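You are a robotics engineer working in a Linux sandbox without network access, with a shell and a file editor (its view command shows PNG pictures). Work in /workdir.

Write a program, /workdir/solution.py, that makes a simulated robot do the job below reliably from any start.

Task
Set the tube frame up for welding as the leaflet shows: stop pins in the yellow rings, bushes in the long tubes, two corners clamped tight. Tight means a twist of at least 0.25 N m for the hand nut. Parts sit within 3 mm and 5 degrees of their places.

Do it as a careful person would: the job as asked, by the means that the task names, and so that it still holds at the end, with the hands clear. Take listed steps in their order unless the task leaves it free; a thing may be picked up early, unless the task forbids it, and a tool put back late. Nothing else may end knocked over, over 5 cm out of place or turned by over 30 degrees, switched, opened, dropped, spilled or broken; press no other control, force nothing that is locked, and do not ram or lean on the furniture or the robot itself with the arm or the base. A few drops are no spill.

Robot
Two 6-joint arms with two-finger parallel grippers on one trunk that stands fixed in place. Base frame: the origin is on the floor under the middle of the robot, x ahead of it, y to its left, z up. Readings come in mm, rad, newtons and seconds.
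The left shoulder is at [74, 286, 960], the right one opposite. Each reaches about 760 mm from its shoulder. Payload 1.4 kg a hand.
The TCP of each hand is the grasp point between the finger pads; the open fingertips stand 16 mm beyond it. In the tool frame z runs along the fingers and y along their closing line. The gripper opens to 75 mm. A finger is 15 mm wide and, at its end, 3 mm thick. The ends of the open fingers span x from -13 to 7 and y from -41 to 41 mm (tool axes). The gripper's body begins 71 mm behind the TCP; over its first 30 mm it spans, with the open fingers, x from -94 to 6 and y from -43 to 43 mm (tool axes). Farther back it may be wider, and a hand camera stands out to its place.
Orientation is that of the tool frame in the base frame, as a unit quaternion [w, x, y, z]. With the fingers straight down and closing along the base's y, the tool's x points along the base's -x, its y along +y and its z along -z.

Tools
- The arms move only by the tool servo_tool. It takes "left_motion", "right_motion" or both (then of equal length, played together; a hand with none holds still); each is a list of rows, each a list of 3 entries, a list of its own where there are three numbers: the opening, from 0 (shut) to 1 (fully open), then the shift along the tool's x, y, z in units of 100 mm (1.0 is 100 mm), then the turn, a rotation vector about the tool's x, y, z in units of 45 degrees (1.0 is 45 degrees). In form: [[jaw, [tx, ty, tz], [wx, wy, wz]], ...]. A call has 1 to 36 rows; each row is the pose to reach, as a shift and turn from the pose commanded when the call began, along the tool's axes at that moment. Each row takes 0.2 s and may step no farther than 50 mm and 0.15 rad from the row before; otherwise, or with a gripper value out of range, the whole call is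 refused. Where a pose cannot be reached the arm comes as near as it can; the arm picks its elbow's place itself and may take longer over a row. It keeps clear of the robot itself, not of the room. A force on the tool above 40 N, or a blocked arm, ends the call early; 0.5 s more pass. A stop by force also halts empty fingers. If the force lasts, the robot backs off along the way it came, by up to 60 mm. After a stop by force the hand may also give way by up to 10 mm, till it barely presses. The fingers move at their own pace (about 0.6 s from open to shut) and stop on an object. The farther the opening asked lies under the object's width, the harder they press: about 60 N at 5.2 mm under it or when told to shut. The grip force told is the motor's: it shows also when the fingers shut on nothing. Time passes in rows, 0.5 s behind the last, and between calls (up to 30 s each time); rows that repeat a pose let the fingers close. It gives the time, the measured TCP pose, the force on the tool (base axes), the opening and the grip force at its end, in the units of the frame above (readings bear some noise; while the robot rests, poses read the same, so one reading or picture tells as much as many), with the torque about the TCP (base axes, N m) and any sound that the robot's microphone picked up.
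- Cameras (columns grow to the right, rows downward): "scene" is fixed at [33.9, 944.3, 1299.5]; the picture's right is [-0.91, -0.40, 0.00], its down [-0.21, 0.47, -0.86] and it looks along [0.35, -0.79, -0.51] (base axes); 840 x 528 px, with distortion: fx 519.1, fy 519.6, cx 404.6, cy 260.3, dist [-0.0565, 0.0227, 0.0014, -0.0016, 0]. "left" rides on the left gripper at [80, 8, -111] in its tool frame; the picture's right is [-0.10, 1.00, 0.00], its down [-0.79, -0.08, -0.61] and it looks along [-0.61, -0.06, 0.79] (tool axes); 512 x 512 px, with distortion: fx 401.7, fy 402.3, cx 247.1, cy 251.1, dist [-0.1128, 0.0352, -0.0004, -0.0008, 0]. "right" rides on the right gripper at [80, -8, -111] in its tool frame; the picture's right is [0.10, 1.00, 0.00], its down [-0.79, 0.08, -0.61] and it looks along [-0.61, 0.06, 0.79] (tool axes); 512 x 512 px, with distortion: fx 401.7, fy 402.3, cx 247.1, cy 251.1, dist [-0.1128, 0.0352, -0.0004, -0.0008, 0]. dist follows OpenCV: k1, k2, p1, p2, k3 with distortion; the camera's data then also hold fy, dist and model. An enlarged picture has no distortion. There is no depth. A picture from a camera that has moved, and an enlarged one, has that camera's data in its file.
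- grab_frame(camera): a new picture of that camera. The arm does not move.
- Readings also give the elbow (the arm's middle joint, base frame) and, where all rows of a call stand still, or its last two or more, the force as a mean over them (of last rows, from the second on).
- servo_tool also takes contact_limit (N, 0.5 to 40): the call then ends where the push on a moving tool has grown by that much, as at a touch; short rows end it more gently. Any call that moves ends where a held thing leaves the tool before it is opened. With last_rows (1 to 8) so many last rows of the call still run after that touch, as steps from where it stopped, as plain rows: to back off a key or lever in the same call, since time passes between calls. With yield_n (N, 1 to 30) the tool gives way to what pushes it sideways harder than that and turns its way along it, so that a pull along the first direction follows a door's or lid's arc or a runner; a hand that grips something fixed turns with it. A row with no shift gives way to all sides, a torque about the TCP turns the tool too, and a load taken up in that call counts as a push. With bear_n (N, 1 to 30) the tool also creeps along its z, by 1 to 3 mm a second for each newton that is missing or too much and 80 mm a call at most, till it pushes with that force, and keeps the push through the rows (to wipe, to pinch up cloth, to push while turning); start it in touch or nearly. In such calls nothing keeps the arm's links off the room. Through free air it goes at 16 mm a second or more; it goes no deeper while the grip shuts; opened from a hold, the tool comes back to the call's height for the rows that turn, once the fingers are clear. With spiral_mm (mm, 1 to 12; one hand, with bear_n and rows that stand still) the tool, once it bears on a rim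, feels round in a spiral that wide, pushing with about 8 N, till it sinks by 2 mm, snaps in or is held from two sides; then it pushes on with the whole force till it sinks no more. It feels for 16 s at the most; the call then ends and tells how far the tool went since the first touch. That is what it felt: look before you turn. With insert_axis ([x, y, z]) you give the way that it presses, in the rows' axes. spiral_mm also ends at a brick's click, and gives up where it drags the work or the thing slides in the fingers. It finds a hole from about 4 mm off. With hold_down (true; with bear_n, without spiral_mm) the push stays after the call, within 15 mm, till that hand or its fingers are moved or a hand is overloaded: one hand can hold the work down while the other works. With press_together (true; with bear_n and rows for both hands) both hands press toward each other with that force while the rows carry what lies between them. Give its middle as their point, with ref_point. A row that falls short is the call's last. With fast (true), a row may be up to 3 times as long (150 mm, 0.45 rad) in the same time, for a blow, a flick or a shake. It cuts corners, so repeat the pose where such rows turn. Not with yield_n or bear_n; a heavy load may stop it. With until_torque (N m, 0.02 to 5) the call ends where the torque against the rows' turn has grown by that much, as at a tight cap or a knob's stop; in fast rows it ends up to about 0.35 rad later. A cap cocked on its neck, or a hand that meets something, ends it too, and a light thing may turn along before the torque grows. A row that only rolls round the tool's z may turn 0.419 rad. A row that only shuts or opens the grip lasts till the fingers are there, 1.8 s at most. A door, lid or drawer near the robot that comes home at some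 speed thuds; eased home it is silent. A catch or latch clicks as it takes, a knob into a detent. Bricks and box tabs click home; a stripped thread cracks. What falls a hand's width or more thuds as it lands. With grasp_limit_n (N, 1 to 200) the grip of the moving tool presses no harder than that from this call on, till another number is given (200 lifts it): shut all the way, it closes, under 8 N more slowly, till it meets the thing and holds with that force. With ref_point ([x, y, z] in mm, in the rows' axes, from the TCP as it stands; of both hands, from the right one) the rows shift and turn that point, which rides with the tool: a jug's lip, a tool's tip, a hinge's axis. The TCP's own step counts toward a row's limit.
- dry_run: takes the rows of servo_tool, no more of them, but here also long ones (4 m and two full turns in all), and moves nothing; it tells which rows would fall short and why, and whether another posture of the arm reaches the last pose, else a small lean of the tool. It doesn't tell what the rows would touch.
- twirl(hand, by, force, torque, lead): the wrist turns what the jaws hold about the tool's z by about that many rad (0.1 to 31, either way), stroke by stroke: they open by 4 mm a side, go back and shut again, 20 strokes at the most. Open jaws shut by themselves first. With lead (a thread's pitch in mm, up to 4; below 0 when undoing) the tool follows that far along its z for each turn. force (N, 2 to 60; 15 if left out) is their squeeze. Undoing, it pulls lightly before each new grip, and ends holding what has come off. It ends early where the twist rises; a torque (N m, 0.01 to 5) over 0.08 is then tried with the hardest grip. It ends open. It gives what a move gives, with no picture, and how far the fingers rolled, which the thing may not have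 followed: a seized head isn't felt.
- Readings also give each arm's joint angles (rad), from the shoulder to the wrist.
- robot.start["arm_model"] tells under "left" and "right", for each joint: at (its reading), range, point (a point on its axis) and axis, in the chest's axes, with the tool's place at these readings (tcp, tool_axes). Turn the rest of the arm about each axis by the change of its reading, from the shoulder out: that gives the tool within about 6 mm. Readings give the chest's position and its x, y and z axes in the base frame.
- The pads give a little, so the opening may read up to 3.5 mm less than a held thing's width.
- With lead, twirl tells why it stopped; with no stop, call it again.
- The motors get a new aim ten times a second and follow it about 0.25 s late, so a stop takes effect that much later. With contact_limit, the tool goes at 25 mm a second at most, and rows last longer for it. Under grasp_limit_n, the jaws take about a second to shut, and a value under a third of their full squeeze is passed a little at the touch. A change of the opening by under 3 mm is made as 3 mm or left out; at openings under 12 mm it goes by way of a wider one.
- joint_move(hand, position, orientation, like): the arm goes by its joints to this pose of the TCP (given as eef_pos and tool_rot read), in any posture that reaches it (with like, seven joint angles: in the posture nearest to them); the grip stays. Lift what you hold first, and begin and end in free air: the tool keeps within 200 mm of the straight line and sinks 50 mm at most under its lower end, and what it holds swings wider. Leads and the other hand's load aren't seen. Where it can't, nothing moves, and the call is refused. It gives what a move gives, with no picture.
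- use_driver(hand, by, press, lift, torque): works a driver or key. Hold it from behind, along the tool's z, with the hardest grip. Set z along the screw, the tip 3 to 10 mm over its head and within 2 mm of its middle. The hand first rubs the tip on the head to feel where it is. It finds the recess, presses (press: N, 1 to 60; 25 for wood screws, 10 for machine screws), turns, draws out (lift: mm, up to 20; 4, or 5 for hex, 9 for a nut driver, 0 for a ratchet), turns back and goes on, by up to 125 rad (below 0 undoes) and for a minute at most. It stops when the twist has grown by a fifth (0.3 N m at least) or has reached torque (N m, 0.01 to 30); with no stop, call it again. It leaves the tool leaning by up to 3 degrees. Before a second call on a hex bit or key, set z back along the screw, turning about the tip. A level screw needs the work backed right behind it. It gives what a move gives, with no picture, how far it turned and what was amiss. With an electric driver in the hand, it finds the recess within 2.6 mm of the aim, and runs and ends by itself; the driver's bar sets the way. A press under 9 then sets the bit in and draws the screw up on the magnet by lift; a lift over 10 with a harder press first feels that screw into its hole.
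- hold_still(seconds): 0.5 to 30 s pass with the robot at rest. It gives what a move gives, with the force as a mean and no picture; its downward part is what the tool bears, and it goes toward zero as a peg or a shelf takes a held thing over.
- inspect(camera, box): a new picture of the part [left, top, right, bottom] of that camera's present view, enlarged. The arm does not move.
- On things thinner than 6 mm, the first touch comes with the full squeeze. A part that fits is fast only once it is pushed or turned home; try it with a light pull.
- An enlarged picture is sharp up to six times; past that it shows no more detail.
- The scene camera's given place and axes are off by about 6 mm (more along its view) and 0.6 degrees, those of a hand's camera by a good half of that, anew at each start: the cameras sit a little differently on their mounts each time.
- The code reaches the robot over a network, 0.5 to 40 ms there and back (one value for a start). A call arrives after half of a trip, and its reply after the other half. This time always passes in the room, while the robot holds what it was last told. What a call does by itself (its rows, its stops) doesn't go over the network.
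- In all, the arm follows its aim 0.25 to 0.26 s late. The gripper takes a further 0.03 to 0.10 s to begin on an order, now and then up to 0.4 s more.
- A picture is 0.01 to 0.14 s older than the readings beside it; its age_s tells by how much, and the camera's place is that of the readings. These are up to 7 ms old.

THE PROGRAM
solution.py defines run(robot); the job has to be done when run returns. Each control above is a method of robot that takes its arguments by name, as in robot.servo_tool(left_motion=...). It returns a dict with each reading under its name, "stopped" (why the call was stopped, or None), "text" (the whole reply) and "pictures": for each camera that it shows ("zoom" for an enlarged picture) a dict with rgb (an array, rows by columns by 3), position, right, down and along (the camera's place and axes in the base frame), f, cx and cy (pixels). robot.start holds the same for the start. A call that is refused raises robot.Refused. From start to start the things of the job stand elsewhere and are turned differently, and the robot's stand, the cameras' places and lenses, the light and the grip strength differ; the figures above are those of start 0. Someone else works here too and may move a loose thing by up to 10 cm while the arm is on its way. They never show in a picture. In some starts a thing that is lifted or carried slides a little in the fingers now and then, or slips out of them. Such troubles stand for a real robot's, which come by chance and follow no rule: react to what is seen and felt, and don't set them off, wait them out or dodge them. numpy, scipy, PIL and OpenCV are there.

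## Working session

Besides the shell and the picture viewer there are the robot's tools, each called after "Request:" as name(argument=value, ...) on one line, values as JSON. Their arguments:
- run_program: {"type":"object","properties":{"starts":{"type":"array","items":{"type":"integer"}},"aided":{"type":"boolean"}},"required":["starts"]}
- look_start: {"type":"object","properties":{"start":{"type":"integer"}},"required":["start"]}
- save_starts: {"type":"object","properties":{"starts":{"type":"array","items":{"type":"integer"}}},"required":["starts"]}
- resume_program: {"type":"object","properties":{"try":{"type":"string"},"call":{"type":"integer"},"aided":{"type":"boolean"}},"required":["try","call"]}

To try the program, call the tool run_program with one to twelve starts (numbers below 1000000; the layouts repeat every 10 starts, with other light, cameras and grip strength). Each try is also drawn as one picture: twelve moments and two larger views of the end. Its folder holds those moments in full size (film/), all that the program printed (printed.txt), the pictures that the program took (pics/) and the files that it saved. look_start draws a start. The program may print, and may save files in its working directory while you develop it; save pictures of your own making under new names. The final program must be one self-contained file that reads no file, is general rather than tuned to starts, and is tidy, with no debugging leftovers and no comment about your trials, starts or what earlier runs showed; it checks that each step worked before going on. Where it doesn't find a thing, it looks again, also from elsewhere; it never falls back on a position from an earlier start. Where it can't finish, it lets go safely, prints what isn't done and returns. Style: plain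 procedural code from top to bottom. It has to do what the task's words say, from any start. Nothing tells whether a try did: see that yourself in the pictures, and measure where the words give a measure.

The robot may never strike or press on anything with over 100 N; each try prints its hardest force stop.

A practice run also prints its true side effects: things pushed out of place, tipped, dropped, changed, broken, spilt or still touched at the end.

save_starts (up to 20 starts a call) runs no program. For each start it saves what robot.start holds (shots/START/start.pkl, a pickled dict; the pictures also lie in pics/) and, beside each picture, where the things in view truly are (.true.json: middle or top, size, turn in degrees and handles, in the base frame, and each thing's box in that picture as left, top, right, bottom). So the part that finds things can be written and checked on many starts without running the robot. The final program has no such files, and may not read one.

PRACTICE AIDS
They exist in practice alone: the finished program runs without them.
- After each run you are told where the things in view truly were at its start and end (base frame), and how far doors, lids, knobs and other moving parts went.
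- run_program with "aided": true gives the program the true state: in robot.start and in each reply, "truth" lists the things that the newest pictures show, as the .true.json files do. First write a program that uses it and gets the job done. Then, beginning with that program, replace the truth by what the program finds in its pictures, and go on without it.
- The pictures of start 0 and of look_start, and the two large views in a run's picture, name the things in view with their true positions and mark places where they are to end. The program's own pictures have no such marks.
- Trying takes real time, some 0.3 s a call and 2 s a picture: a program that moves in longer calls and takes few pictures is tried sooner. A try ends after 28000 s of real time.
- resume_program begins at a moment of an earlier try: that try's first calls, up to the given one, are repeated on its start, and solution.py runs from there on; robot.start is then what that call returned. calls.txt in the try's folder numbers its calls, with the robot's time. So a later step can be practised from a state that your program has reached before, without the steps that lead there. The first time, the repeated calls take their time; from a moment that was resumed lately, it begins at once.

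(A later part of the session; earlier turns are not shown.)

```bash
cd /workdir; cat src/p5*.py src/p8*.py
```

```text
def radius_of(kind):
    return length(np.vstack(SHAPES[kind]['solids'])[:, :2]).max()


def best_views(views, kind, T, heights, count=3):
    views = [view for view in views if length(view['camera'][:3, 3] - T[:3, 3]) < 700
             and abs(pixels(view, T[None, :3, 3]) - 280).max() < 400]
    worth = np.array([outline(view, kind, T, heights)[3] / length(view['camera'][:3, 3] - T[:3, 3]) ** 2
                      for view in views])
    return [views[index] for index in np.argsort(-worth)[:count] if worth[index] > 0.12 * worth.max()]


def slide(views, kind, T, offsets, step, heights):
    """The best of the poses that the offsets make of T, and how well it fits all the views."""
    total, count = np.zeros(len(offsets)), 10.0
    for view in views:
        points, normals, tints, _ = outline(view, kind, T, heights)
        if len(points):
            every = slice(None, None, 1 + len(points) // 70)
            uv = pixels(view, points[every] + offsets[:, None])
            gap = max(1.5, 0.8 * step * view['K'][0, 0] / length(view['camera'][:3, 3] - T[:3, 3]))
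            total += (contrast(view, uv, normals[every], tints[every], gap) * visible(view, uv)).sum(1)
            count += uv.shape[1]
    return total.max() / count, shift(offsets[total.argmax()]) @ T


def square(radius, step, first=X, second=Y):
    line = np.arange(-round(radius / step), round(radius / step) + 1) * step
    return (line[:, None, None] * first + line[:, None] * second).reshape(-1, 3)


def doubt_of(kind, T, across, height):
    """The spread for a part that rests on something and may be shifted and turned on it."""
    round_part = SHAPES[kind]['period'] == 0 and abs(T[2, 2]) > 0.9
    return [across, across, height, 1e-4, 1e-4, 1e-4 if round_part else 3 / radius_of(kind)]


def spot_again(view, thing):
    """Like locate for one close view, which may be a flat one: there a wrong height looks like a long way off."""
    kind, T, heights = thing['kind'], thing['T'], height_map(STATE['things'], [thing])
    ray = unit(T[:3, 3] - view['camera'][:3, 3])
    across = unit(np.cross(ray, Z))
    up = np.cross(across, ray)
    T = slide([view], kind, T, square(8, 2, across, up * [1, 1, 0.3] / (up ** 2 @ [1, 1, 0.3])), 2, heights)[1]
    T = refine([view], kind, T, shift(T[:3, 3]), doubt_of(kind, T, 2, 1.1), heights)
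    return match(view, kind, T, heights)[0], T


def locate(views, kind, guesses, radius, heights):
    """The part's pose near one of the guesses, each a (bonus, pose), and its score of about 1 for a clear fit."""
    views = best_views(views, kind, guesses[0][1], heights)
    if not views:
        return 0.0, guesses[0][1]
    slid = sorted(((bonus, *slide(views, kind, T, square(radius, 3), 3, heights)) for bonus, T in guesses),
                  key=lambda found: -found[0] - found[1])
    results = []
    for bonus, _, T in slid[:4]:
        fits = [refine([view], kind, T, shift(T[:3, 3]), doubt_of(kind, T, 2.5, 0.7), heights) for view in views]
        scores, shown = np.array([match(view, kind, fit, heights) for view, fit in zip(views, fits)]).T
        best = fits[np.argmax(scores * np.minimum(shown, 0.7) - 0.03 * np.arange(len(fits)))]
        best[2, 3] = T[2, 3]
        results.append((bonus + scores @ shown / (shown.sum() + 0.08), bonus, best))
    score, bonus, T = max(results, key=lambda found: found[0])
    return score - bonus, T


def ways_to_rest(kind, spot, yaw, support):
    """Guesses for a part seen at the spot; yaw is known for long parts only. Rare ways have a malus."""
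    shape, guesses = SHAPES[kind], []
    rests = shape['rests'] + [(0, shape['rests'][0][1] - shape['shank'])] if 'shank' in shape and support > TABLE \
        else shape['rests']
    for roll, middle in rests:
        if radius_of(kind) > 40:
            yaws = yaw + np.add.outer([0, np.pi][:shape['period'] // 180], np.array([-4, 0, 4]) / radius_of(kind))
        else:
            yaws = np.arange(0, max(shape['period'], 1) if roll % 180 == 0 else 360, 15) * DEG
        bonus = 0 if roll == 0 or ('shank' in shape and roll < 180) else -0.08
        guesses += [(bonus, shift([*spot[:2], support + middle]) @ spin(Z, angle) @ spin(X, roll * DEG))
                    for angle in yaws.ravel()]
    return guesses


def likeness(rgb, seen, kind):
    """How much each cell of a top view, 3 mm wide, looks like the part."""
    shape, grey = SHAPES[kind], rgb @ BRIGHT
    hue, colourful, _ = cv2.split(cv2.cvtColor(np.maximum(rgb, 1), cv2.COLOR_RGB2HSV))
    if shape['hue'] is not None:
        return np.exp(-(((hue - shape['hue'] + 180) % 360 - 180) / 14) ** 2) * np.clip(colourful * 5 - 1.5, 0, 1)
    kernel = cv2.getStructuringElement(cv2.MORPH_ELLIPSE, (17, 17))
    if kind == 'pin':
        ground = cv2.morphologyEx((grey * seen).astype(np.float32), cv2.MORPH_CLOSE, kernel)
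        return np.clip((1 - grey / (ground + 1) - 0.1) / 0.3, 0, 1) * np.clip(4 - colourful * 7, 0, 1)
    ground = cv2.morphologyEx(np.where(seen, grey, 255).astype(np.float32), cv2.MORPH_OPEN, kernel)
    return np.clip((grey / (ground + 1) - 1.05) / 0.25, 0, 1) * np.clip(3 - colourful * 7, 0, 1)


def likely_spots(views, kind, heights, near, within):
    """Places whose look from above resembles the part, the best first, as (spot, yaw, support)."""
    xs, ys = np.arange(-270, 420, 3.0), np.arange(-690, 690, 3.0)
    cells = np.stack(np.broadcast_arrays(xs, ys[:, None], 0.0), -1)
    size, long_part, peaks = int(radius_of(kind) / 3) + 6, radius_of(kind) > 40, []
    cover = height_at(heights, cells)
    level = height_at(height_map([thing for thing in STATE['things'] if thing['kind'] != 'leaflet']), cells)
    for support in (TABLE, 0.0, 25.0):
        fit_to_bear = (abs(level - support) < 6) & (cover < support + 6) & (length(cells[..., :2] - near[:2]) < within)
        if not fit_to_bear.any():
            continue
        top = support + (24 if 'shank' in SHAPES[kind] else 2 * SHAPES[kind]['rests'][0][1])
        total, weight = np.zeros(cells.shape[:2]), 0.02
        for view in views:
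            uv, ray = pixels(view, cells + top * Z), view['camera'][:3, 3] - cells - top * Z
            seen = visible(view, uv) & (length(ray) < 700)
            if seen.any():
                worth = seen * (300 / length(ray)) ** 3
                total, weight = total + worth * likeness(colours_at(view, uv), seen, kind), weight + worth
        picture = (total / weight).astype(np.float32)
        yaws = np.arange(0, np.pi, 5 / radius_of(kind)) if long_part else np.zeros(1)
        answers = []
        for yaw in yaws:
            stencil = np.zeros((2 * size + 1,) * 2, np.float32)
            corners = carry(spin(Z, yaw), np.vstack(SHAPES[kind]['solids']))[:, :2] / 3 + size
            cv2.fillConvexPoly(stencil, cv2.convexHull(np.round(corners).astype(np.int32)), 1)
            rim = cv2.dilate(stencil, np.ones((9, 9))) - cv2.dilate(stencil, np.ones((3, 3)))
            stencil = stencil / stencil.sum() - 0.7 * rim / rim.sum()
            if kind == 'washer':
                stencil[size - 1:size + 2, size - 1:size + 2] -= 0.5 / 9
            answers.append(cv2.filter2D(picture, -1, stencil))
        answer = np.max(answers, 0) * fit_to_bear
        answer[(cells[..., 0] < -215) | (abs(cells[..., 1]) > 620)] *= 0.4
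        for _ in range(80):
            row, column = np.unravel_index(answer.argmax(), answer.shape)
            spot, worth = cells[row, column], answer[row, column]
            if worth < 0.1:
                break
            peaks.append((worth, spot, yaws[np.argmax([a[row, column] for a in answers])], level[row, column]))
            answer[max(0, row - 6):row + 7, max(0, column - 6):column + 7] = 0
    return [peak[1:] for peak in sorted(peaks, key=lambda peak: -peak[0])]


def discover(views, kind, wanted, near, within, sure=0.8):
    """Add up to the wanted number of clear finds of this kind to the things. Gives the doubtful ones, best first."""
    things, doubtful = STATE['things'], []
    heights = height_map(things)
    for spot, yaw, support in likely_spots(views, kind, heights, near, within)[:70 if kind == 'pin' else 20]:
        if height_at(heights, spot) > support + 8:
            continue
        score, T = locate(views, kind, ways_to_rest(kind, spot, yaw, support), 21, heights)
        thing = part(kind, T, score=score)
        sunk = height_at(heights, T[:3, 3]) - np.vstack(solids_of(thing))[:, 2].min()
        if score < 0.55 or not -4 < sunk < 4 + SHAPES[kind].get('shank', 0) * (support > TABLE and T[2, 2] > 0.9):
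            continue
        if score < sure:
            doubtful += [thing] * all(length((other['T'] - T)[:3, 3]) > 15 for other in doubtful)
            continue
        things.append(thing)
        heights, wanted = height_map(things), wanted - 1
        if not wanted:
            return []
    doubtful = [thing for thing in doubtful if height_at(heights, thing['T'][:3, 3]) < thing['T'][2, 3] + 8]
    return sorted(doubtful, key=lambda thing: -thing['score'])


def mitre_misfits(views, tube, following, slides, heights):
    """For each pair of slides of two tubes along their lengths: how badly that fits the dark gap at their corner."""
    ends = [carry(one['T'], SHAPES[one['kind']]['solids'][0][corners]).mean(0)
            for one, corners in ((tube, [0, 3]), (following, [1, 2]))]
    across = unit((tube['T'] + following['T'])[:3, 0])
    first, second = slides[:, None] / 2 ** 0.5, (ends[1] - ends[0]) @ across + slides / 2 ** 0.5
    offsets, misfits = np.arange(-11, 11.1, 0.25), 2 * (first - second).clip(0) ** 2
    points = ends[0] + offsets[:, None] * across + np.multiply.outer(np.arange(-11, 12, 2), np.cross(Z, across))[:, None]
    for view in views:
        uv, blur = pixels(view, points), 1.3 * length(view['camera'][:3, 3] - ends[0]) / view['K'][0, 0]
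        rows = (visible(view, uv) & in_sight(view, points, heights))[:, 16:-16].all(1)
        if rows.sum() > 2:
            grey = np.median(colours_at(view, uv[rows]) @ BRIGHT, 0)
            dark = 1 - grey / cv2.morphologyEx(grey[None], cv2.MORPH_CLOSE, np.ones((1, 41), np.uint8))[0]
            gap = (np.tanh((offsets - first[..., None]) / blur) - np.tanh((offsets - second[:, None]) / blur)).clip(0) / 2
            depth = np.clip(gap @ dark / ((gap ** 2).sum(-1) + 1e-9), 0.45, 0.9)
            misfits = misfits + ((dark - depth[..., None] * gap)[..., 12:-12] ** 2).sum(-1) / blur
    return misfits


def fit_mitres(views, tubes):
    """In the closed frame a tube's end looks like its neighbour's, so the four are slid to fit the gaps together."""
    tubes = sorted(tubes, key=lambda tube: -yaw_of(tube['T']))
    for tube in tubes:
        tube['T'] = tube['T'] @ shift(inverse(tube['T'])[0, 3] * X)
    slides, heights = np.arange(-7.5, 7.6, 0.3), height_map(STATE['things'], tubes)
    a, b, c, d = (np.float32(mitre_misfits(views, tube, following, slides, heights) + 0.001 * slides ** 2)
                  for tube, following in zip(tubes, tubes[1:] + tubes[:1]))
    totals = a[:, :, None, None] + b[:, :, None] + c + d.T[:, None, None]
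    for tube, index in zip(tubes, np.unravel_index(totals.argmin(), totals.shape)):
        tube['T'] = tube['T'] @ shift(slides[index] * X)


def find_leaflet(views):
    T = shift([220, 0, TABLE + 6])
    views = best_views(views, 'leaflet', T, None, 6)
    for radius, step, yaws in ((130, 12, np.arange(-28, 29, 4)), (12, 3, np.arange(-3, 4))):
        score, T = max((slide(views, 'leaflet', T @ spin(Z, yaw * DEG), square(radius, step), step, None)
                        for yaw in yaws), key=lambda found: found[0])
    return [part('leaflet', T, score=score)] if score > 0.4 else []




# ---------------------------------------------------------------- looking about

PARTS = {'rack': 1, 'long tube': 2, 'short tube': 2, 'bar': 2, 'nut': 2, 'bush': 2, 'washer': 2, 'pin': 8}


def snap(hand):
    arm = STATE[hand]
    picture = STATE['robot'].grab_frame(camera=hand)['pictures'][hand]
    view = make_view(hand, picture, arm['read'], drive(hand), arm['width'])
    log_view(view)  # DBG
    return view


def look(hand):
    """A new view, set right by the plate where that shows. With an empty hand it also refines the arm's errors."""
    view = snap(hand)
    before = view['camera']  # DBG
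    sighting = sight_plate(view, view['camera'], 0.7)
    if sighting: say('sight', step_of(mount(hand) @ inverse(before) @ view['camera'] @ inverse(mount(hand))) / [1, 1, 1, DEG, DEG, DEG])  # DBG
    if sighting and not STATE[hand]['held']:
        STATE[hand]['sightings'].append(sighting)
        calibrate(hand)
    return view


def lookouts(hand, clearance):
    """Many tool poses from which the hand may take a picture."""
    low, high = [-1.5, 170, -170, -0.6, -0.5, -1.7], [1.5, 680, 130, 1.0, 0.5, 1.7]
    bearing, radius, height, pitch, side, roll = np.random.default_rng(0).uniform(low, high, (9000, 6)).T
    tools = arm_base(hand, STATE[hand]['errors']) @ spin(Z, bearing) @ shift(np.c_[radius, 0 * radius, height]) \
        @ spin(Y, np.pi - pitch) @ spin(X, side) @ spin(Z, roll)
    places = carry(inverse(STATE['floor']), tools[:, :3, 3])
    apart = length(places[:, :2] + [-60, 300 * SIDE[hand]])
    tools = tools[(strain(hand, tools) < 0.1) & (places[:, 0] > 230) & (apart > 340)]
    heights = widen(height_map(STATE['things']), 30).clip(TALLEST - 10)
    return tools[overlap(heights, tools, np.vstack([BODY, finger_points(0, 0)[::4]]), clearance) < 0]


def visibility(hand, tools, spots, heights, sharp):
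    """From 0 to 1, how well the camera at each tool pose shows each spot; nearer than sharp is no better."""
    cameras = (tools @ mount(hand)).astype(np.float32)
    seen = carry(inverse(cameras), spots)
    across, down = (seen[..., k] / np.maximum(seen[..., 2], 1) for k in (0, 1))
    inside = (abs(across) < 0.56) & (down > -0.56) & (down < np.minimum(0.4, abs(across) * 1.2 - 0.22))
    rays = (cameras[:, None, :3, 3] - spots) / length(seen)[..., None]
    for distance in (22, 35, 55, 85, 130, 190):
        inside &= height_at(heights, spots + distance * rays) < spots[:, 2] + distance * rays[..., 2]
    return inside * np.clip(rays[..., 2] / 0.5 - 0.6, 0, 1) * np.minimum(1, sharp / length(seen)) ** 2


def look_over(spots, count, sharp=330, without=()):
    """Take views that together show the spots best, unlike the views taken lately for the same end."""
    heights = height_map(STATE['things'], without)
    poses = {hand: lookouts(hand, 30) for hand in SIDE}
    worth = np.vstack([visibility(hand, some, spots, heights, sharp) for hand in SIDE
                       for some in np.array_split(poses[hand], 20)])
    options = [(hand, T) for hand in SIDE for T in poses[hand]]
    eyes = np.array([(T @ mount(hand))[:3, 3] for hand, T in options])
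    ease = np.array([0.8 if STATE[hand]['parked'] and count < 4 else 1.0 for hand, _ in options])
    need, chosen = np.ones(len(spots)), []
    for _ in range(count):
        fresh = np.clip(length(eyes[:, None] - STATE['eyes'][-count - 3:]).min(1) / 90, 0.3, 1)
        best = np.argmax(worth @ need * ease * fresh)
        need *= 1 - 0.7 * worth[best]
        STATE['eyes'].append(eyes[best])
        chosen.append((options[best][0], joints_for(*options[best])))
    views = []
    for hand, q in sorted(chosen, key=lambda one: (STATE[one[0]]['parked'], one[0], -one[1][0] * SIDE[one[0]])):
        travel(hand, q, 0)
        views.append(look(hand))
    return views


def find_plate():
    """Find the plate and each arm's errors against it."""
    for hand in SIDE:
        jump(hand, polar(hand, 55, 270, 1000, 3))
    views = []
    for hand in SIDE:
        for pose in ((-15, 380, 1060, 28), (-48, 380, 1060, 28), (-35, 280, 1010, 3)):
            travel(hand, polar(hand, *pose), 0)
            views.append(snap(hand))
    middle = rough_plate(views)
    if middle is None:
        raise RuntimeError('the plate was not found')
    STATE['floor'] = shift(-middle) @ STATE['floor']
    STATE['things'] = [part('leaflet', shift([130, y, TABLE])) for y in (-120, 120)]
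    for hand in list(SIDE)[::-1]:
        tools = lookouts(hand, 55)
        worth = visibility(hand, tools, GRID, height_map([]), 260).sum(1)
        q = joints_for(hand, tools[worth > 0.45 * worth.max()])
        own = [view for view in views if view['hand'] == hand]
        for _ in range(3):
            chosen = [view['q'] for view in own]
            for _ in range(7):
                chosen.append(q[length(q[:, None] - chosen).min(1).argmax()])
            for pose in sorted(chosen[len(own):], key=lambda pose: pose[5]):
                travel(hand, pose, 0)
                own.append(snap(hand))
            STATE[hand].update(errors=ERROR_MEAN.copy(), sightings=[])
            if learn_errors(hand, own):
                break
        else:
            raise RuntimeError(f'the {hand} camera could not measure the plate')
        say(hand, len(STATE[hand]['sightings']), calibrate(hand), STATE[hand]['errors'][0] / DEG, STATE[hand]['errors'][4, :3])  # DBG
        views = [view for view in views if view['hand'] != hand] + own
    STATE['things'] = find_leaflet(views) or STATE['things']
    return views


def table_spots(step):
    spots = box(np.arange(-220, 360, step), np.arange(-590, 591, step), (TABLE + 24,))
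    spots[:, 2] = height_at(height_map(STATE['things']), spots) + 24
    return spots[spots[:, 2] < 55]


def missing(kind):
    return PARTS[kind] - sum(thing['kind'] == kind for thing in STATE['things'])


def search(kinds, views, near=np.zeros(3), within=np.inf):
    """Find the missing parts of these kinds in the views, looking closer at doubtful finds and taking more views."""
    spots = table_spots(min(36, within / 6))
    spots = spots[length(spots[:, :2] - near[:2]) < within]
    for attempt, sure in enumerate((0.8, 0.78, 0.76)):
        doubtful = [thing for kind in kinds if missing(kind)
                    for thing in discover(views, kind, missing(kind), near, within, sure)[:missing(kind) + 1]]
        if attempt == 2 or not any(missing(kind) for kind in kinds):
            break
        for thing in doubtful:
            views += look_over(thing['T'][:3, 3] + square(10, 10), 2, 200)
        if attempt or not doubtful:
            views += look_over(spots, 8 if within > 200 else 3, 260)
    for thing in doubtful:
        if thing['score'] > 0.62 and missing(thing['kind']):
            STATE['things'].append(thing)


def forget(thing):
    STATE['things'] = [other for other in STATE['things'] if other is not thing]


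def review(sought, within):
    """Look over the region round the sought part's last place for it, and for any other that has left its place.
    If that place is its goal, it may well be there after all."""
    near, kinds = sought['T'][:3, 3], set()
    spots = near + square(10, 10)
    if misplacement(sought)[0] > 0.1:
        forget(sought)
        spots, kinds = table_spots(within / 6), {sought['kind']}
    views = look_over(spots[length(spots[:, :2] - near[:2]) < within], 3, 240, [sought])
    for thing in [thing for thing in STATE['things'] if thing['kind'] in GRIPS and not thing['placed']]:
        kind, T, heights = thing['kind'], thing['T'], height_map(STATE['things'], [thing])
        close = [view for view in views if length(view['camera'][:3, 3] - T[:3, 3]) < 380
                 and match(view, kind, T, heights)[1] > 0.5]
        if close and locate(close, kind, [(0, T)], 6, heights)[0] < 0.42:
            say('GONE', kind, T[:3, 3])  # DBG
            forget(thing)
            kinds.add(kind)
    search([kind for kind in PARTS if kind in kinds], views, near, within + 60 * (len(kinds) > 1))
    say('REVIEWED', len(views), {kind: missing(kind) for kind in kinds}, [(t['kind'], round(t['score'], 2), t['T'][:3, 3].round(), t['T'][:3, 2].round(2)) for t in STATE['things'][-1:]])  # DBG


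def take_stock():
    STATE.update(floor=shift([0, 0, -770]), things=[])
    for hand in SIDE:
        STATE[hand].update(errors=ERROR_MEAN.copy(), sightings=[])
    views = find_plate()
    views += look_over(table_spots(36), 16)
    search(list(PARTS), views)
    places = [thing['T'][:2, 3] for thing in STATE['things']] + list(GRID[:, :2])
    STATE['table'] = np.min(places, 0), np.max(places, 0)
```

```bash
cd /workdir; cat src/p6*.py
```

```text
# ---------------------------------------------------------------- choosing grasps

# Width between the fingers, height of the fingertips in the part's frame, and places along the part.
GRIPS = {'pin': (24, 2.0, [0]), 'bush': (24, 6.5, [0]), 'washer': (26, -3.0, [0]), 'nut': (38.5, -7.0, [0]),
         'bar': (22, -4.5, [0, 15, -15, 32, -32]), 'short tube': (25, -8.5, [0, 15, -15, 30, -30]),
         'long tube': (25, -8.5, [0, 15, -15, 30, -30, 50, -50, 70, -70])}
# From roomy to tight: how far each finger opens, the margin kept round it, and the cost.
ROOMS = [(8, 7, 0.0), (5, 4, 0.5), (3, 2, 2.0)]
PAD, TIP = 10 * Z, 14 * Z
BODY = np.vstack([box(np.linspace(-95, 8, 7), np.linspace(-43, 43, 6), (-70, -93)),
                  box((30, 55), (-12, 12), (-118,)), box((79, 103), (-20, 0, 20), (-113, -137))]
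                 + [circle(32, z, 8) - 44 * X for z in (-120, -150, -180)])


def finger_section(z):
    return [np.interp(-z, -FINGER[:, 0], FINGER[:, column]) for column in (1, 2)]


def finger_points(width, gap):
    """Points on the fingers round a part of this width, out to where they stand when each is open by the gap."""
    rows = []
    for z in (16, 12, 8, 1, -6, -14, -23, -32, -43, -55, -68):
        back, thick = finger_section(z)
        sides = np.linspace(1, gap + thick, int((gap + thick) / 12) + 2) + width / 2
        rows.append(box(np.linspace(back, 7, int((7 - back) / 12) + 2), np.r_[sides, -sides], (z,)))
    return np.vstack(rows)


def span_of(kind):
    """For long parts, the distance from the middle at which a wrong turn is reckoned."""
    return 0.45 * radius_of(kind) if radius_of(kind) > 40 else 0


def is_lying(kind, T):
    """Whether the part is a round one that lies on its side."""
    return not span_of(kind) and abs(T[2, 2]) < 0.9


def part_points(kind):
    """Points all over the part's surface."""
    corners = np.vstack(SHAPES[kind]['solids'])
    if len(corners) > 8:
        return corners[::4]
    return np.linspace(corners[corners[:, 0] > 0], corners[corners[:, 0] > 0] * [-1, 1, 1], 25).reshape(-1, 3)


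def widen(heights, margin):
    return cv2.dilate(heights, cv2.getStructuringElement(cv2.MORPH_ELLIPSE, (2 * margin + 1,) * 2))


def overlap(heights, tools, points, margins):
    """How far each tool pose has to rise for the points to keep their margins above the heights."""
    points = carry(tools, points)
    return (height_at(heights, points) + margins - points[..., 2]).max(-1)


def surroundings(without=()):
    heights = height_map(STATE['things'], without)
    return {margin: widen(heights, margin) for margin in (0, 2, 4, 7, 12)}


def room_for(tools, width, maps):
    """For each tool pose the first of ROOMS that the hand has there, or their number for none."""
    rooms = np.full(len(tools), len(ROOMS))
    for index, (gap, margin, _) in list(enumerate(ROOMS))[::-1]:
        tried = np.flatnonzero(rooms == index + 1)
        fingers = finger_points(width, gap)
        clear = overlap(maps[margin], tools[tried], fingers, 1 + (16 - fingers[:, 2]) * margin / 100) < 0
        clear &= overlap(maps[12 if margin > 2 else 7], tools[tried], BODY, 2 + margin) < 0
        rooms[tried[clear]] = index
    return rooms


@functools.lru_cache(None)
def grasps_of(kind):
    """Tool poses in the part's frame, and what each costs."""
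    _, lowest, places = GRIPS[kind]
    leans = np.r_[-180:-145:10, -145:-30:5, -30:35:10, 35:57:3, 60:125:10, 125:150:5, 150:180:10]
    leans = leans if kind in ('pin', 'bush', 'nut') else leans[abs(leans) < 60]
    pad = np.array([-2 if kind == 'nut' else 0, 0, 10])
    tips = np.array([(7, 0, 16), (-5, 0, 16), (-13, 0, 9), (-20, 0, 1)]) - pad
    grasps, costs = [], []
    for yaw, place, lean in itertools.product([0, np.pi][:1 + ('tube' in kind)], places, leans * DEG):
        slope = np.clip(lean, -0.8, 0.8)
        depth = (tips @ [np.sin(slope), 0, np.cos(slope)]).max()
        grasps.append(downward([place, 0, lowest + depth], yaw, lean) @ shift(-pad))
        costs.append((place / 30) ** 2 + 0.3 * ('shank' in SHAPES[kind] and lean < 0.1))
    return np.array(grasps), np.array(costs)


def stances(kind, T, may_roll=True):
    """Poses in which the part may be taken from T or left there, and what each costs."""
    period = SHAPES[kind]['period']
    if period < 180:
        return T @ spin(Z, np.arange(0, 360, 10) * DEG), np.zeros(36)
    rolls = np.array([0, 6, -6, 12, -12, 18, -18, 24, -24][:9 if may_roll else 1])
    edges = -np.c_[0 * rolls, np.sign(rolls) * GRIPS[kind][0] / 2, 0 * rolls + SHAPES[kind]['rests'][0][1]]
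    rolled = shift(edges) @ spin(X, rolls * DEG) @ shift(-edges)
    poses = (T @ spin(Z, np.arange(0, 360, period) * DEG))[:, None] @ rolled
    return poses.reshape(-1, 4, 4), np.tile(abs(rolls) / 7, len(poses))


def strokes_from(free):
    """For poses at steps of 10 degrees round a circle: how many degrees the hand can turn on clockwise from each."""
    return 10 * np.cumprod([np.roll(free, steps, 0) for steps in range(20)], 0)[1:].sum(0)


def chances(kind, poses, costs, grasps, maps):
    """For each hand and grasp: the least cost of holding the part in one of the poses, that pose and the room."""
    tools = poses[:, None] @ grasps
    costs = costs[:, None] + (np.arccos(np.clip(-tools[..., 2, 2], -1, 1)) / (40 * DEG)) ** 2
    if is_lying(kind, poses[0]):
        costs = costs + (tools[..., 2, 1] / 0.25) ** 2
    tried = costs < 7
    totals, rooms = np.full((2,) + costs.shape, np.inf), np.full(costs.shape, len(ROOMS))
    for total, hand in zip(totals, SIDE):
        total[tried] = costs[tried] + np.maximum(strain(hand, tools[tried]), strain(hand, shift(45 * Z) @ tools[tried]))
    tried = np.isfinite(totals).any(0)
    rooms[tried] = room_for(tools[tried], GRIPS[kind][0], maps)
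    totals += np.array([cost for _, _, cost in ROOMS] + [np.inf])[rooms]
    if kind == 'nut' and poses[0, 2, 3] > STUD_TOP:
        strokes = np.array([strokes_from(np.isfinite(total)) for total in totals])
        totals += np.where(strokes < 90, np.inf, (170 - strokes).clip(0) / 30)
    best = totals.argmin(1)
    return totals.min(1), poses[best], rooms[best, np.arange(len(grasps))]


def on_table(place, margin):
    """Whether the place lies within the margin of the rectangle that the things of the job took up."""
    return (STATE['table'][0] - margin < place).all() and (place < STATE['table'][1] + margin).all()


def resting_places(thing, maps):
    """Free places where the part can be put down on its way: plain holes, the plate's top and the table."""
    kind, shape, places = thing['kind'], SHAPES[thing['kind']], []
    rests, flat = shape['rests'][:1 if span_of(kind) or thing['T'][2, 2] > 0.9 else 2], -widen(-maps[0], 4)
    if 'shank' in shape:
        places = [shift(hole + (rests[0][1] - shape['shank']) * Z) for hole in GRID[~RINGED]
                  if height_at(maps[12], hole + circle(12, 0, 8)).max() < 1]
        rests = rests[1:]
    for (roll, middle), x, y in itertools.product(rests, range(-175, 176, 50), range(-475, 476, 50)):
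        support = height_at(maps[0], np.array([x, y]))
        if support in (TABLE, 0) and on_table([x, y], 0):
            for yaw in range(0, 360 if roll else shape['period'] if span_of(kind) else 1, 30):
                T = shift([x, y, support + middle]) @ spin(Z, yaw * DEG) @ spin(X, roll * DEG)
                points = carry(T, part_points(kind))
                if height_at(maps[12], points).max() <= support <= height_at(flat, points).min():
                    places.append(T)
    return places


def ways_to_take(kind, T, grasps, maps):
    """Like chances, for a part that lies at T. A standing nut's lobes have to face the pads in pairs."""
    poses, costs = stances(kind, T)
    if kind == 'nut':
        costs = costs + np.array([0, 1.5, np.inf, 0.5 if is_lying(kind, T) else np.inf, np.inf, 1.5] * 6)
    return chances(kind, poses, 1.5 * costs, grasps, maps)


def plan_move(thing, goals, thorough):
    """The first move on the cheapest way of the part to one of the goals, or None. After setbacks the costs are
    shaken, so that another grasp gets its turn."""
    kind, maps = thing['kind'], surroundings([thing])
    grasps, grasp_costs = grasps_of(kind)
    take, taken, take_rooms = ways_to_take(kind, thing['T'], grasps, maps)
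    take = take + grasp_costs + STATE['dice'].uniform(0, max(STATE['setbacks'] - 1, 0), take.shape)
    places = list(goals)
    options = [chances(kind, *stances(kind, T), grasps, maps) for T in places]
    leave = np.array([option[0] for option in options])
    if thorough and np.isfinite(take).any() and (take + leave).min() > 3.5:
        places += resting_places(thing, maps)
        options += [chances(kind, *stances(kind, T, False), grasps, maps) for T in places[len(goals):]]
        at = np.array([option[0] for option in options])
        leave = np.concatenate([leave, np.inf + at[len(goals):]])
        for _ in range(3):
            onward = 2.5 + (at + grasp_costs + leave.min(0)).min((1, 2))
            leave[len(goals):] = (at + onward[:, None, None])[len(goals):]
    detours = np.array([length(T[:3, 3] - thing['T'][:3, 3]) / 2000 for T in places])
    totals = take + leave + detours[:, None, None]
    place, side, grasp = np.unravel_index(totals.argmin(), totals.shape)
    if not np.isfinite(totals.min()):
        return None
    _, left, leave_rooms = options[place]
    return dict(thing=thing, cost=totals.min(), take=take[side, grasp], hand=list(SIDE)[side], grasp=grasps[grasp],
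                final=place < len(goals), place=places[place], taken=taken[side, grasp], left=left[side, grasp],
                gaps=[ROOMS[rooms[side, grasp]][0] for rooms in (take_rooms, leave_rooms)])


def plan_nudge(thing):
    """The grasp by which a long part on the plate is best slid into its place, or None."""
    kind, (grasps, grasp_costs) = thing['kind'], grasps_of(thing['kind'])
    poses, costs = stances(kind, thing['T'])
    take, taken, rooms = chances(kind, poses, 4 * costs, grasps, surroundings([thing]))
    take = take + 0.1 * grasp_costs + 0.3 * np.array([[STATE[hand]['parked']] for hand in SIDE])
    side, grasp = np.unravel_index(take.argmin(), take.shape)
    if np.isfinite(take.min()):
        return dict(thing=thing, hand=list(SIDE)[side], grasp=grasps[grasp], taken=taken[side, grasp],
                    gaps=[ROOMS[rooms[side, grasp]][0]])


def slanted(angles):
    """Tool turns for rows of bearing, lean and roll."""
    return spin(Z, angles[..., 0]) @ spin(Y, np.pi - angles[..., 1]) @ spin(Z, angles[..., 2])


def hooked(angles, way, depth):
    """Places of the slanted tool at which its shut fingers reach the depth below the origin and stand just behind it,
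    seen along the way; and how broadly they would bear on an edge there."""
    edges = [box((back, 7), (-thick, thick), (z,)) for z in range(16, -36, -3) for back, thick in [finger_section(z)]]
    side = np.cross(Z, way)
    ahead, across, up = np.moveaxis(carry(slanted(angles), np.vstack(edges)) @ np.c_[way, side, Z], -1, 0)
    ahead = np.where(up < up.min(1, keepdims=True) + depth, ahead, -99)
    weights = np.exp(ahead / 2) / np.exp(ahead / 2).sum(1, keepdims=True)
    middle = (weights * across).sum(1)
    breadth = (weights * abs(across - middle[:, None])).sum(1)
    return -np.c_[ahead.max(1) + 5, middle, up.min(1) + depth] @ [way, side, Z], breadth


def touch_costs(hand, tools, maps):
    costs = strain(hand, tools)
    tried = np.isfinite(costs)
    blocked = np.maximum(overlap(maps[2], tools[tried], finger_points(0, 0), -1.5),
                         overlap(maps[7], tools[tried], BODY, 8))
    costs[tried] += np.where(blocked > 0, np.inf, 0)
    return costs


def drawn(T, touch, way):
    """The poses of a part that is pushed along the way at a point of its edge: off its middle, it swings round like
    a cart. None if that point is straight behind a long part."""
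    shares, arm = np.linspace(8 / length(way), 1, 12), (touch - T[:3, 3]) * [1, 1, 0]
    angle = np.arctan2(np.cross(way, arm)[2], way @ arm) * (length(arm) > 25)
    turned = 2 * np.arctan(np.tan(angle / 2) * np.exp(-shares * length(way) / (1.7 * length(arm) + 1))) - angle
    if abs(angle) < 2.2 and abs(turned[-1]) < 50 * DEG:
        return shift(np.outer(shares, way)) @ about(touch, turned) @ T


def ease_of(kind, poses, maps):
    """What it costs to grasp the part after a push through these poses; None if it cannot be pushed there."""
    if np.ptp(height_at(maps[0], carry(poses, part_points(kind)))) < 2 and on_table(poses[-1, :2, 3], 20):
        grasps, grasp_costs = grasps_of(kind)
        return (ways_to_take(kind, poses[-1], grasps, maps)[0] + grasp_costs).min()


def outlook(thing, maps):
    """A map of what it costs to push the part on, round all that is in the way, to where it can be grasped."""
    T, costs = thing['T'], np.full(CELLS, 99, np.float32)
    for pose in shift(square(280, 40)) @ T:
        ease = ease_of(thing['kind'], pose[None], maps)
        if ease is not None and ease < 10:
            cv2.circle(costs, (pose[:2, 3] - CORNER).astype(int).tolist(), 5, float(ease), -1)
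    cells = np.dstack(np.meshgrid(np.arange(CELLS[1]), np.arange(CELLS[0]))) + CORNER
    far = np.min([length(cells - arm_base(hand, STATE[hand]['errors'])[:2, 3]) for hand in SIDE], 0)
    free = (maps[12] == height_at(maps[0], T[:3, 3])) & (maps[0] == maps[12])
    for _ in range(100):
        costs = np.where(free, np.minimum(costs, 0.4 - widen(-costs, 5)), 99).astype(np.float32)
    return costs + (far - 660).clip(0) / 10


def pushes(thing, maps):
    """The free ways in which the part can be pushed over what it rests on. Gives for each direction and point of its
    edge the distances, each with what the push and a grasp after it cost."""
    kind, T, later = thing['kind'], thing['T'], outlook(thing, maps)
    surface, axis = carry(T, part_points(kind)), T[:3, 2] * is_lying(kind, T) + T[:3, 0] * bool(span_of(kind))
    for along, degrees in itertools.product({0, 1.7 * span_of(kind), -1.7 * span_of(kind)}, range(0, 360, 10)):
        way, ends = spin(Z, degrees * DEG)[:3, 0], {}
        middle = T[:3, 3] + (along + 8 * is_lying(kind, T)) * axis
        behind = ((middle - surface) @ way)[abs((surface - middle) @ np.cross(Z, way)) < 12].max()
        touch = np.r_[(middle - behind * way)[:2], surface[:, 2].max()]
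        for distance in (25, 45, 65, 90, 120):
            poses = drawn(T, touch, distance * way)
            ease = None if poses is None else ease_of(kind, poses, maps)
            if ease is None:
                break
            ends[distance] = min(ease, 5 + height_at(later, poses[-1, :3, 3])) + distance / 90 + 0.5 * (along != 0) \
                + 5 * abs(axis @ way * np.cross(axis, way)[2])
        if ends:
            yield way, touch, ends


def plan_drag(thing):
    """How to hook the shut fingers behind a part that cannot be grasped, or into a washer's hole, and draw it to a
    better place; or None. The hand may come more upright on the way."""
    kind, T, maps, whole, plans = thing['kind'], thing['T'], surroundings([thing]), surroundings(), []
    every = box(range(0, 360, 10), range(0, 76, 5), range(-120, 121, 15)) * DEG
    deepest = min(np.ptp(np.vstack(solids_of(thing))[:, 2]), 24 if is_lying(kind, T) else 14)
    shares, options = np.linspace(0, 1, 4)[:, None, None], list(pushes(thing, maps))
    for hand in SIDE:
        angles = every[np.isfinite(strain(hand, shift(T[:3, 3] + 30 * Z) @ slanted(every)))]
        depths = {deepest, min(deepest, 8), 2.5 if kind == 'washer' else deepest} if len(angles) else []
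        for (way, touch, ends), depth in itertools.product(options, depths):
            places, breadth = hooked(angles, way, depth)
            tools = shift(touch + places + 21 * way * (depth < 3)) @ slanted(angles)
            costs = angles[:, 1] ** 2 + np.exp(-breadth / 3) + (deepest - depth) / 8 + (depth < 3) \
                + touch_costs(hand, tools, maps if depth < 3 else whole) + strain(hand, shift(35 * Z) @ tools)
            some = np.repeat(np.argsort(costs)[:min(40, np.isfinite(costs).sum())], 2)
            rising = np.resize([0, 0.3 * DEG], len(some))
            for distance in ends if len(some) else []:
                tips = carry(tools[some], [TIP])[:, 0] + shares * (distance + 7) * way
                strokes = shift(tips) @ slanted(angles[some] - shares * np.outer(rising * distance, Y)) @ shift(-TIP)
                totals = costs[some] + touch_costs(hand, shift(2 * Z) @ strokes[1:], maps).mean(0) + 0.5 * (rising > 0)
                cost = totals.min() + ends[distance] + STATE['dice'].uniform(0, STATE['setbacks'] / 2)
                plans.append(dict(thing=thing, cost=cost, hand=hand, stroke=strokes[:, totals.argmin()],
                                  touch=touch, way=distance * way, depth=depth))
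                plans[-1].update(ease=ends[distance], angles=angles[some[totals.argmin()]] / DEG)  # DBG
    return min((plan for plan in plans if plan['cost'] < np.inf), key=lambda plan: plan['cost'], default=None)
```

```bash
cd /workdir; cat src/p7*.py
```

```text
# ---------------------------------------------------------------- moving the arms

def note(reply):
    """Keep the readings, with those of the joints and of the tool merged into one set of joint angles."""
    for hand in SIDE:
        q = np.array(reply[hand + '_joint angles'])[[0, 1, 3, 4, 5, 6]]
        if hand == 'left':
            q = q * [-1, 1, 1, 1, -1, -1] + [0, 0, 0, 0, np.pi, 0]
        tool = shift(reply[hand + '_eef_pos'])
        tool[:3, :3] = Rotation.from_quat(np.roll(reply[hand + '_tool_rot'], -1)).as_matrix()
        noise = np.array([0.2, 0.2, 0.2, 0.001, 0.001, 0.001]) / 0.0007
        miss, effect = step_of(inverse(shoulder(hand) @ chain(q)[-1]) @ tool) / noise, slopes(q) / noise[:, None]
        STATE[hand].update(read=q + np.linalg.solve(effect.T @ effect + np.eye(6), effect.T @ miss),
                           width=reply[hand + '_width'], torque=np.array(reply[hand + '_ft_torque']))


def drive(hand):
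    return np.tanh((STATE[hand]['command'] - STATE[hand]['read']) / 0.003)


def tool_now(hand):
    return true_tool(hand, STATE[hand]['read'], drive(hand))


def jump(hand, q):
    """Go to q by the joints. After a stop this also makes the arm's command known again."""
    q = within_range(q)
    T = shoulder(hand) @ chain(q)[-1]
    note(STATE['robot'].joint_move(hand=hand, position=T[:3, 3].tolist(),
                                   orientation=np.roll(Rotation.from_matrix(T[:3, :3]).as_quat(), 1).tolist()))
    STATE[hand].update(command=q, lost=False)


def play(hand, commands, **limits):
    """Send one row for each set of joint angles. A stop is an error unless limits asked for one."""
    arm, commands = STATE[hand], within_range(commands)
    steps = step_of(inverse(chain(arm['command'])[-1]) @ chain(commands)[-1])
    rows = [[arm['jaw'] / 75, (step[:3] / 100).tolist(), (step[3:] / (45 * DEG)).tolist()] for step in steps]
    reply = STATE['robot'].servo_tool(**{hand + '_motion': rows}, **limits)
    note(reply)
    log_move(hand, commands, reply)  # DBG
    arm['command'] = commands[-1]
    if reply['stopped']:
        arm.update(command=arm['read'], lost=True)
        if not limits:
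            raise RuntimeError(f"the {hand} arm stopped: {reply['stopped']}")
    return reply['stopped']


def set_jaw(hand, opening):
    STATE[hand]['jaw'] = min(opening, 75)
    play(hand, np.array([STATE[hand]['command']] * 2))


def steer(hand, path, pace=1.0, **limits):
    """Make the motors follow the path, starting and ending gently. The command leads each of them by what it
    lately lagged in that direction. Gives the way in which each joint moved last."""
    arm = STATE[hand]
    last, way, commands = arm['read'], np.zeros(6), [arm['command']]
    for q in path:
        moved = abs(q - last) > 0.25 * DEG
        way, last = np.where(moved, np.sign(q - last), way), np.where(moved, q, last)
        commands.append(q + np.select([way > 0, way < 0], arm['leads'], arm['command'] - arm['read']))
    commands = within_range(commands)
    tools = chain(commands)[-1]
    steps = step_of(inverse(tools[:-1]) @ tools[1:])
    efforts = np.max([length(steps[:, :3]) / 44, length(steps[:, 3:]) / 0.135,
                      abs(np.diff(commands, axis=0)).max(1) / 0.16], 0)
    ends = np.r_[0, np.cumsum(efforts / pace + 1e-9)]
    pieces = int(ends[-1] / min(30, 19 / pace)) + 1
    count = int(ends[-1] / pieces) + 4
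    speeds = np.minimum(1, np.minimum(np.arange(1, count + 1) / 2, np.arange(count, 0, -1) / 4))
    for piece in range(pieces):
        at = (piece + np.cumsum(speeds) / speeds.sum()) * ends[-1] / pieces
        if play(hand, np.stack([np.interp(at, ends, column) for column in commands.T], 1), **limits):
            break
    return way


def settle(hand):
    """Wait while the arm lags more than it should and still moves, as it does after it was stretched far."""
    arm = STATE[hand]
    for _ in range(3):
        before, lag = arm['read'], arm['command'] - arm['read']
        if abs(lag - lag.clip(arm['leads'][1], arm['leads'][0])).max() < 0.5 * DEG:
            return
        play(hand, arm['command'][None])
        say('  settled', (lag - lag.clip(arm['leads'][1], arm['leads'][0])) / DEG, (arm['read'] - before) / DEG)  # DBG
        if abs(arm['read'] - before).max() < 0.15 * DEG:
            return


def learn_leads(hand, way, share, spill):
    """After a move through free air, take up a share of the lag that was not foreseen; spill is the share that
    goes to the other direction, as after a change of place or load."""
    arm = STATE[hand]
    settle(hand)
    news = np.select([way > 0, way < 0], arm['command'] - arm['read'] - arm['leads']).clip(-2 * DEG, 2 * DEG)
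    arm['leads'] = arm['leads'] + news * np.where([way > 0, way < 0], share, spill)
    half = np.clip((arm['leads'][0] - arm['leads'][1]) / 2, 0.5 * FRICTION_LAG, 1.5 * FRICTION_LAG)
    arm['leads'] = np.where([way < 0, way > 0], arm['leads'][::-1] + [2 * half, -2 * half], arm['leads'])


def line(start, end):
    step = step_of(inverse(start) @ end)
    return start @ pose_of(np.linspace(0, 1, int(length(step * [1, 1, 1, 100, 100, 100])) + 3)[1:, None] * step)


def glide(hand, stations, pace=0.25, point=10 * Z, **limits):
    """Move straight through the stations. A joint with next to no way to go would stick, so it is left where it
    is and the others make up for it at the given point of the tool."""
    arm, stations = STATE[hand], [tool_now(hand), *stations]
    poses = np.concatenate([line(start, end) for start, end in zip(stations, stations[1:])])
    path = joints_for(hand, poses, drive(hand))
    moving = abs(path - arm['read']).max(0) > 0.7 * DEG
    if not moving.any():
        return np.zeros(6)
    way = np.where(moving, np.sign(path[-1] - arm['read']), drive(hand))
    path = np.where(moving, path, arm['read'])
    weights = np.array([1, 1, 1, 30, 30, 30])
    for q, pose in zip(path, poses):
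        miss = step_of(inverse(true_tool(hand, q, way) @ shift(point)) @ pose @ shift(point)) * weights
        effect = slopes(q)[:, moving]
        effect[:3] += np.cross(effect[3:].T, point).T
        effect *= weights[:, None]
        q[moving] += np.linalg.solve(effect.T @ effect + 400 * np.eye(moving.sum()), effect.T @ miss)
    return steer(hand, path, pace, **limits)


def levers(hand, q, point):
    """How the point of the tool moves with each joint, per rad."""
    effect = slopes(q)
    return true_tool(hand, q)[:3, :3] @ (effect[:3] + np.cross(effect[3:].T, point).T)


def pressing(hand, path, point, force):
    """The path with each joint so far ahead that the point of the tool pushes with the force, in newtons."""
    return np.array([q + force @ levers(hand, q, point) / STIFFNESS for q in path])


def relax(hand):
    """Stop pushing on whatever the hand touches."""
    arm = STATE[hand]
    play(hand, np.linspace(arm['command'], arm['read'] + arm['leads'].mean(0), 5)[1:])


def gap_between(goal, tool, point):
    return carry(goal, [point])[0] - carry(tool, [point])[0]


def gap_to(hand, goal, point):
    return gap_between(goal, tool_now(hand), point)


def trim(hand, goal, point, tolerance, span=0, slant=Z):
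    """Bring the point of the tool to its place in the goal pose by small moves of elbow and wrist, which stick least.
    tolerance is (across, along slant); a wrong turn about the vertical counts as it does at the distance span."""
    arm = STATE[hand]
    for _ in range(7):
        now, miss = tool_now(hand), gap_to(hand, goal, point)
        miss = np.r_[miss - slant * np.clip(miss[2], -tolerance[1], tolerance[1]), span * step_of(goal @ inverse(now))[5]]
        say('  trim', miss, (arm['command'] - arm['read']) / DEG)  # DBG
        if length(miss) < tolerance[0]:
            return
        effect = np.vstack([levers(hand, arm['read'], point), span * now[2, :3] @ slopes(arm['read'])[3:]])
        effect *= [0, 0, abs(miss[2]) > 0.3, 1, 1, span > 0]
        change = np.linalg.solve(effect.T @ effect + 200 * np.eye(6), effect.T @ miss).clip(-2 * DEG, 2 * DEG)
        change *= abs(change) * length(effect.T) > 0.4
        if not change.any():
            return
        slack = np.select([change > 0, change < 0], arm['leads'] - arm['command'] + arm['read'])
        play(hand, (arm['command'] + 0.8 * change + 0.55 * slack * (slack * change > 0))[None])


def shove(hand, goal, point, span, weight):
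    """Slide what the hand grips until the point of the tool is at its place in the goal pose. The hand takes some
    of the weight, and pushes and twists harder step by step; the links give a little under that."""
    arm, force, twist, way = STATE[hand], 0.4 * weight * Z, 0.0, 0.0
    for _ in range(16):
        now, q = tool_now(hand), arm['read']
        miss, angle = (gap_to(hand, goal, point) + 0.25 * force) * [1, 1, 0], step_of(goal @ inverse(now))[5]
        say('  shove', miss[:2], angle / DEG, force, twist, (arm['command'] - q) / DEG, gap_to(hand, goal, point)[2])  # DBG
        if length(np.r_[miss, span * angle]) < 0.55 or length(force[:2]) > 1.5 + 0.6 * weight:
            return
        force, twist = force + 0.19 * miss / max(1, length(miss) / 2.5), twist + 7000 * np.clip(angle, -0.03, 0.03)
        change = joints_for(hand, shift(miss) @ about(carry(now, [point])[0], angle) @ now) - joints_for(hand, now)
        push = (force @ levers(hand, q, point) + twist * now[2, :3] @ slopes(q)[3:]) / STIFFNESS
        way = 0.5 * way + 0.4 * np.tanh(change / (0.1 * DEG))
        play(hand, (q + push + arm['leads'].mean(0) + way * (arm['leads'][0] - arm['leads'][1]) / 2)[None])


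def approach(hand, goal, point, tolerance, span=0):
    learn_leads(hand, glide(hand, [goal], 0.3, point), 0.4, 0.2)
    trim(hand, goal, point, tolerance, span)


def rise(hand, height):
    way = glide(hand, [shift(height * Z) @ tool_now(hand)], 0.4)
    if STATE[hand]['lost']:
        jump(hand, STATE[hand]['read'])
    elif height > 25:
        learn_leads(hand, way, 0.5, 0.4)


def hand_points(hand):
    """Points on the hand and on what it holds, in the tool's frame."""
    arm, held = STATE[hand], STATE[hand]['held']
    points = [BODY, finger_points(max(arm['width'], arm['jaw']), 0)]
    return np.vstack(points + ([carry(arm['grip'], part_points(held['kind']))] if held else []))


def travel(hand, goal, jaw=None):
    """Go to the joint angles in an arch over everything, once the other arm is out of the way."""
    arm, other = STATE[hand], STATE[[name for name in SIDE if name != hand][0]]
    if not other['parked']:
        park(other['name'])
    arm['jaw'] = arm['jaw'] if jaw is None else min(jaw, 75)
    heights, points = widen(height_map(STATE['things'], [arm['held']]), 18).clip(TALLEST - 5), hand_points(hand)
    share = np.linspace(0, 1, 61)[:, None]
    tools = true_tool(hand, arm['read'] + share * (goal - arm['read']))
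    inward = (arm_base(hand, arm['errors'])[:3, 3] - tools[:, :3, 3]) * [1, 1, 0]
    routes = []
    for pull in (0, -50, 40, 90, 150):
        pulled = shift(inward / length(inward)[:, None] * pull * np.sin(np.pi * share)) @ tools
        lift = overlap(heights, pulled, points, 15).clip(0)
        lift = np.minimum(np.maximum.accumulate(lift), np.maximum.accumulate(lift[::-1])[::-1])
        way = np.r_[0, np.cumsum(length(np.diff(pulled[:, :3, 3], axis=0)))]
        lift = np.maximum(0, (lift - 0.8 * np.maximum(0, abs(way - way[:, None]) - 10)).max(1))
        over = shift(lift[:, None] * Z) @ pulled
        path = joints_for(hand, np.concatenate([line(tools[0], over[0]), over, line(over[-1], tools[-1])]))
        reached = true_tool(hand, within_range(joints_for(hand, over)))
        faults = overlap(heights, reached, points, 10).clip(0) + crowding(hand, reached)
        routes.append((lift.max() + 0.5 * abs(pull) + 20 * faults.max(), path))
    path = min(routes, key=lambda route: route[0])[1]
    arm['parked'] = False
    way = steer(hand, path + np.linspace(0, 1, len(path))[:, None] * (goal - path[-1]), 0.7 if arm['held'] else 1.0)
    if abs(arm['command'] - arm['read']).max() > 5 * DEG:
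        jump(hand, goal)
    else:
        learn_leads(hand, way, 0.5, 0.4)


def polar(hand, degrees, radius, height, tilt):
    """Joint angles for a hand that points outward from its shoulder, turned by the degrees to its own side."""
    return unchain(spin(Z, degrees * DEG * SIDE[hand]) @ downward([radius, 0, height - 960], 0, tilt * DEG))


def park(hand):
    travel(hand, polar(hand, 55, 270, 1000, 3))
    STATE[hand]['parked'] = True
```

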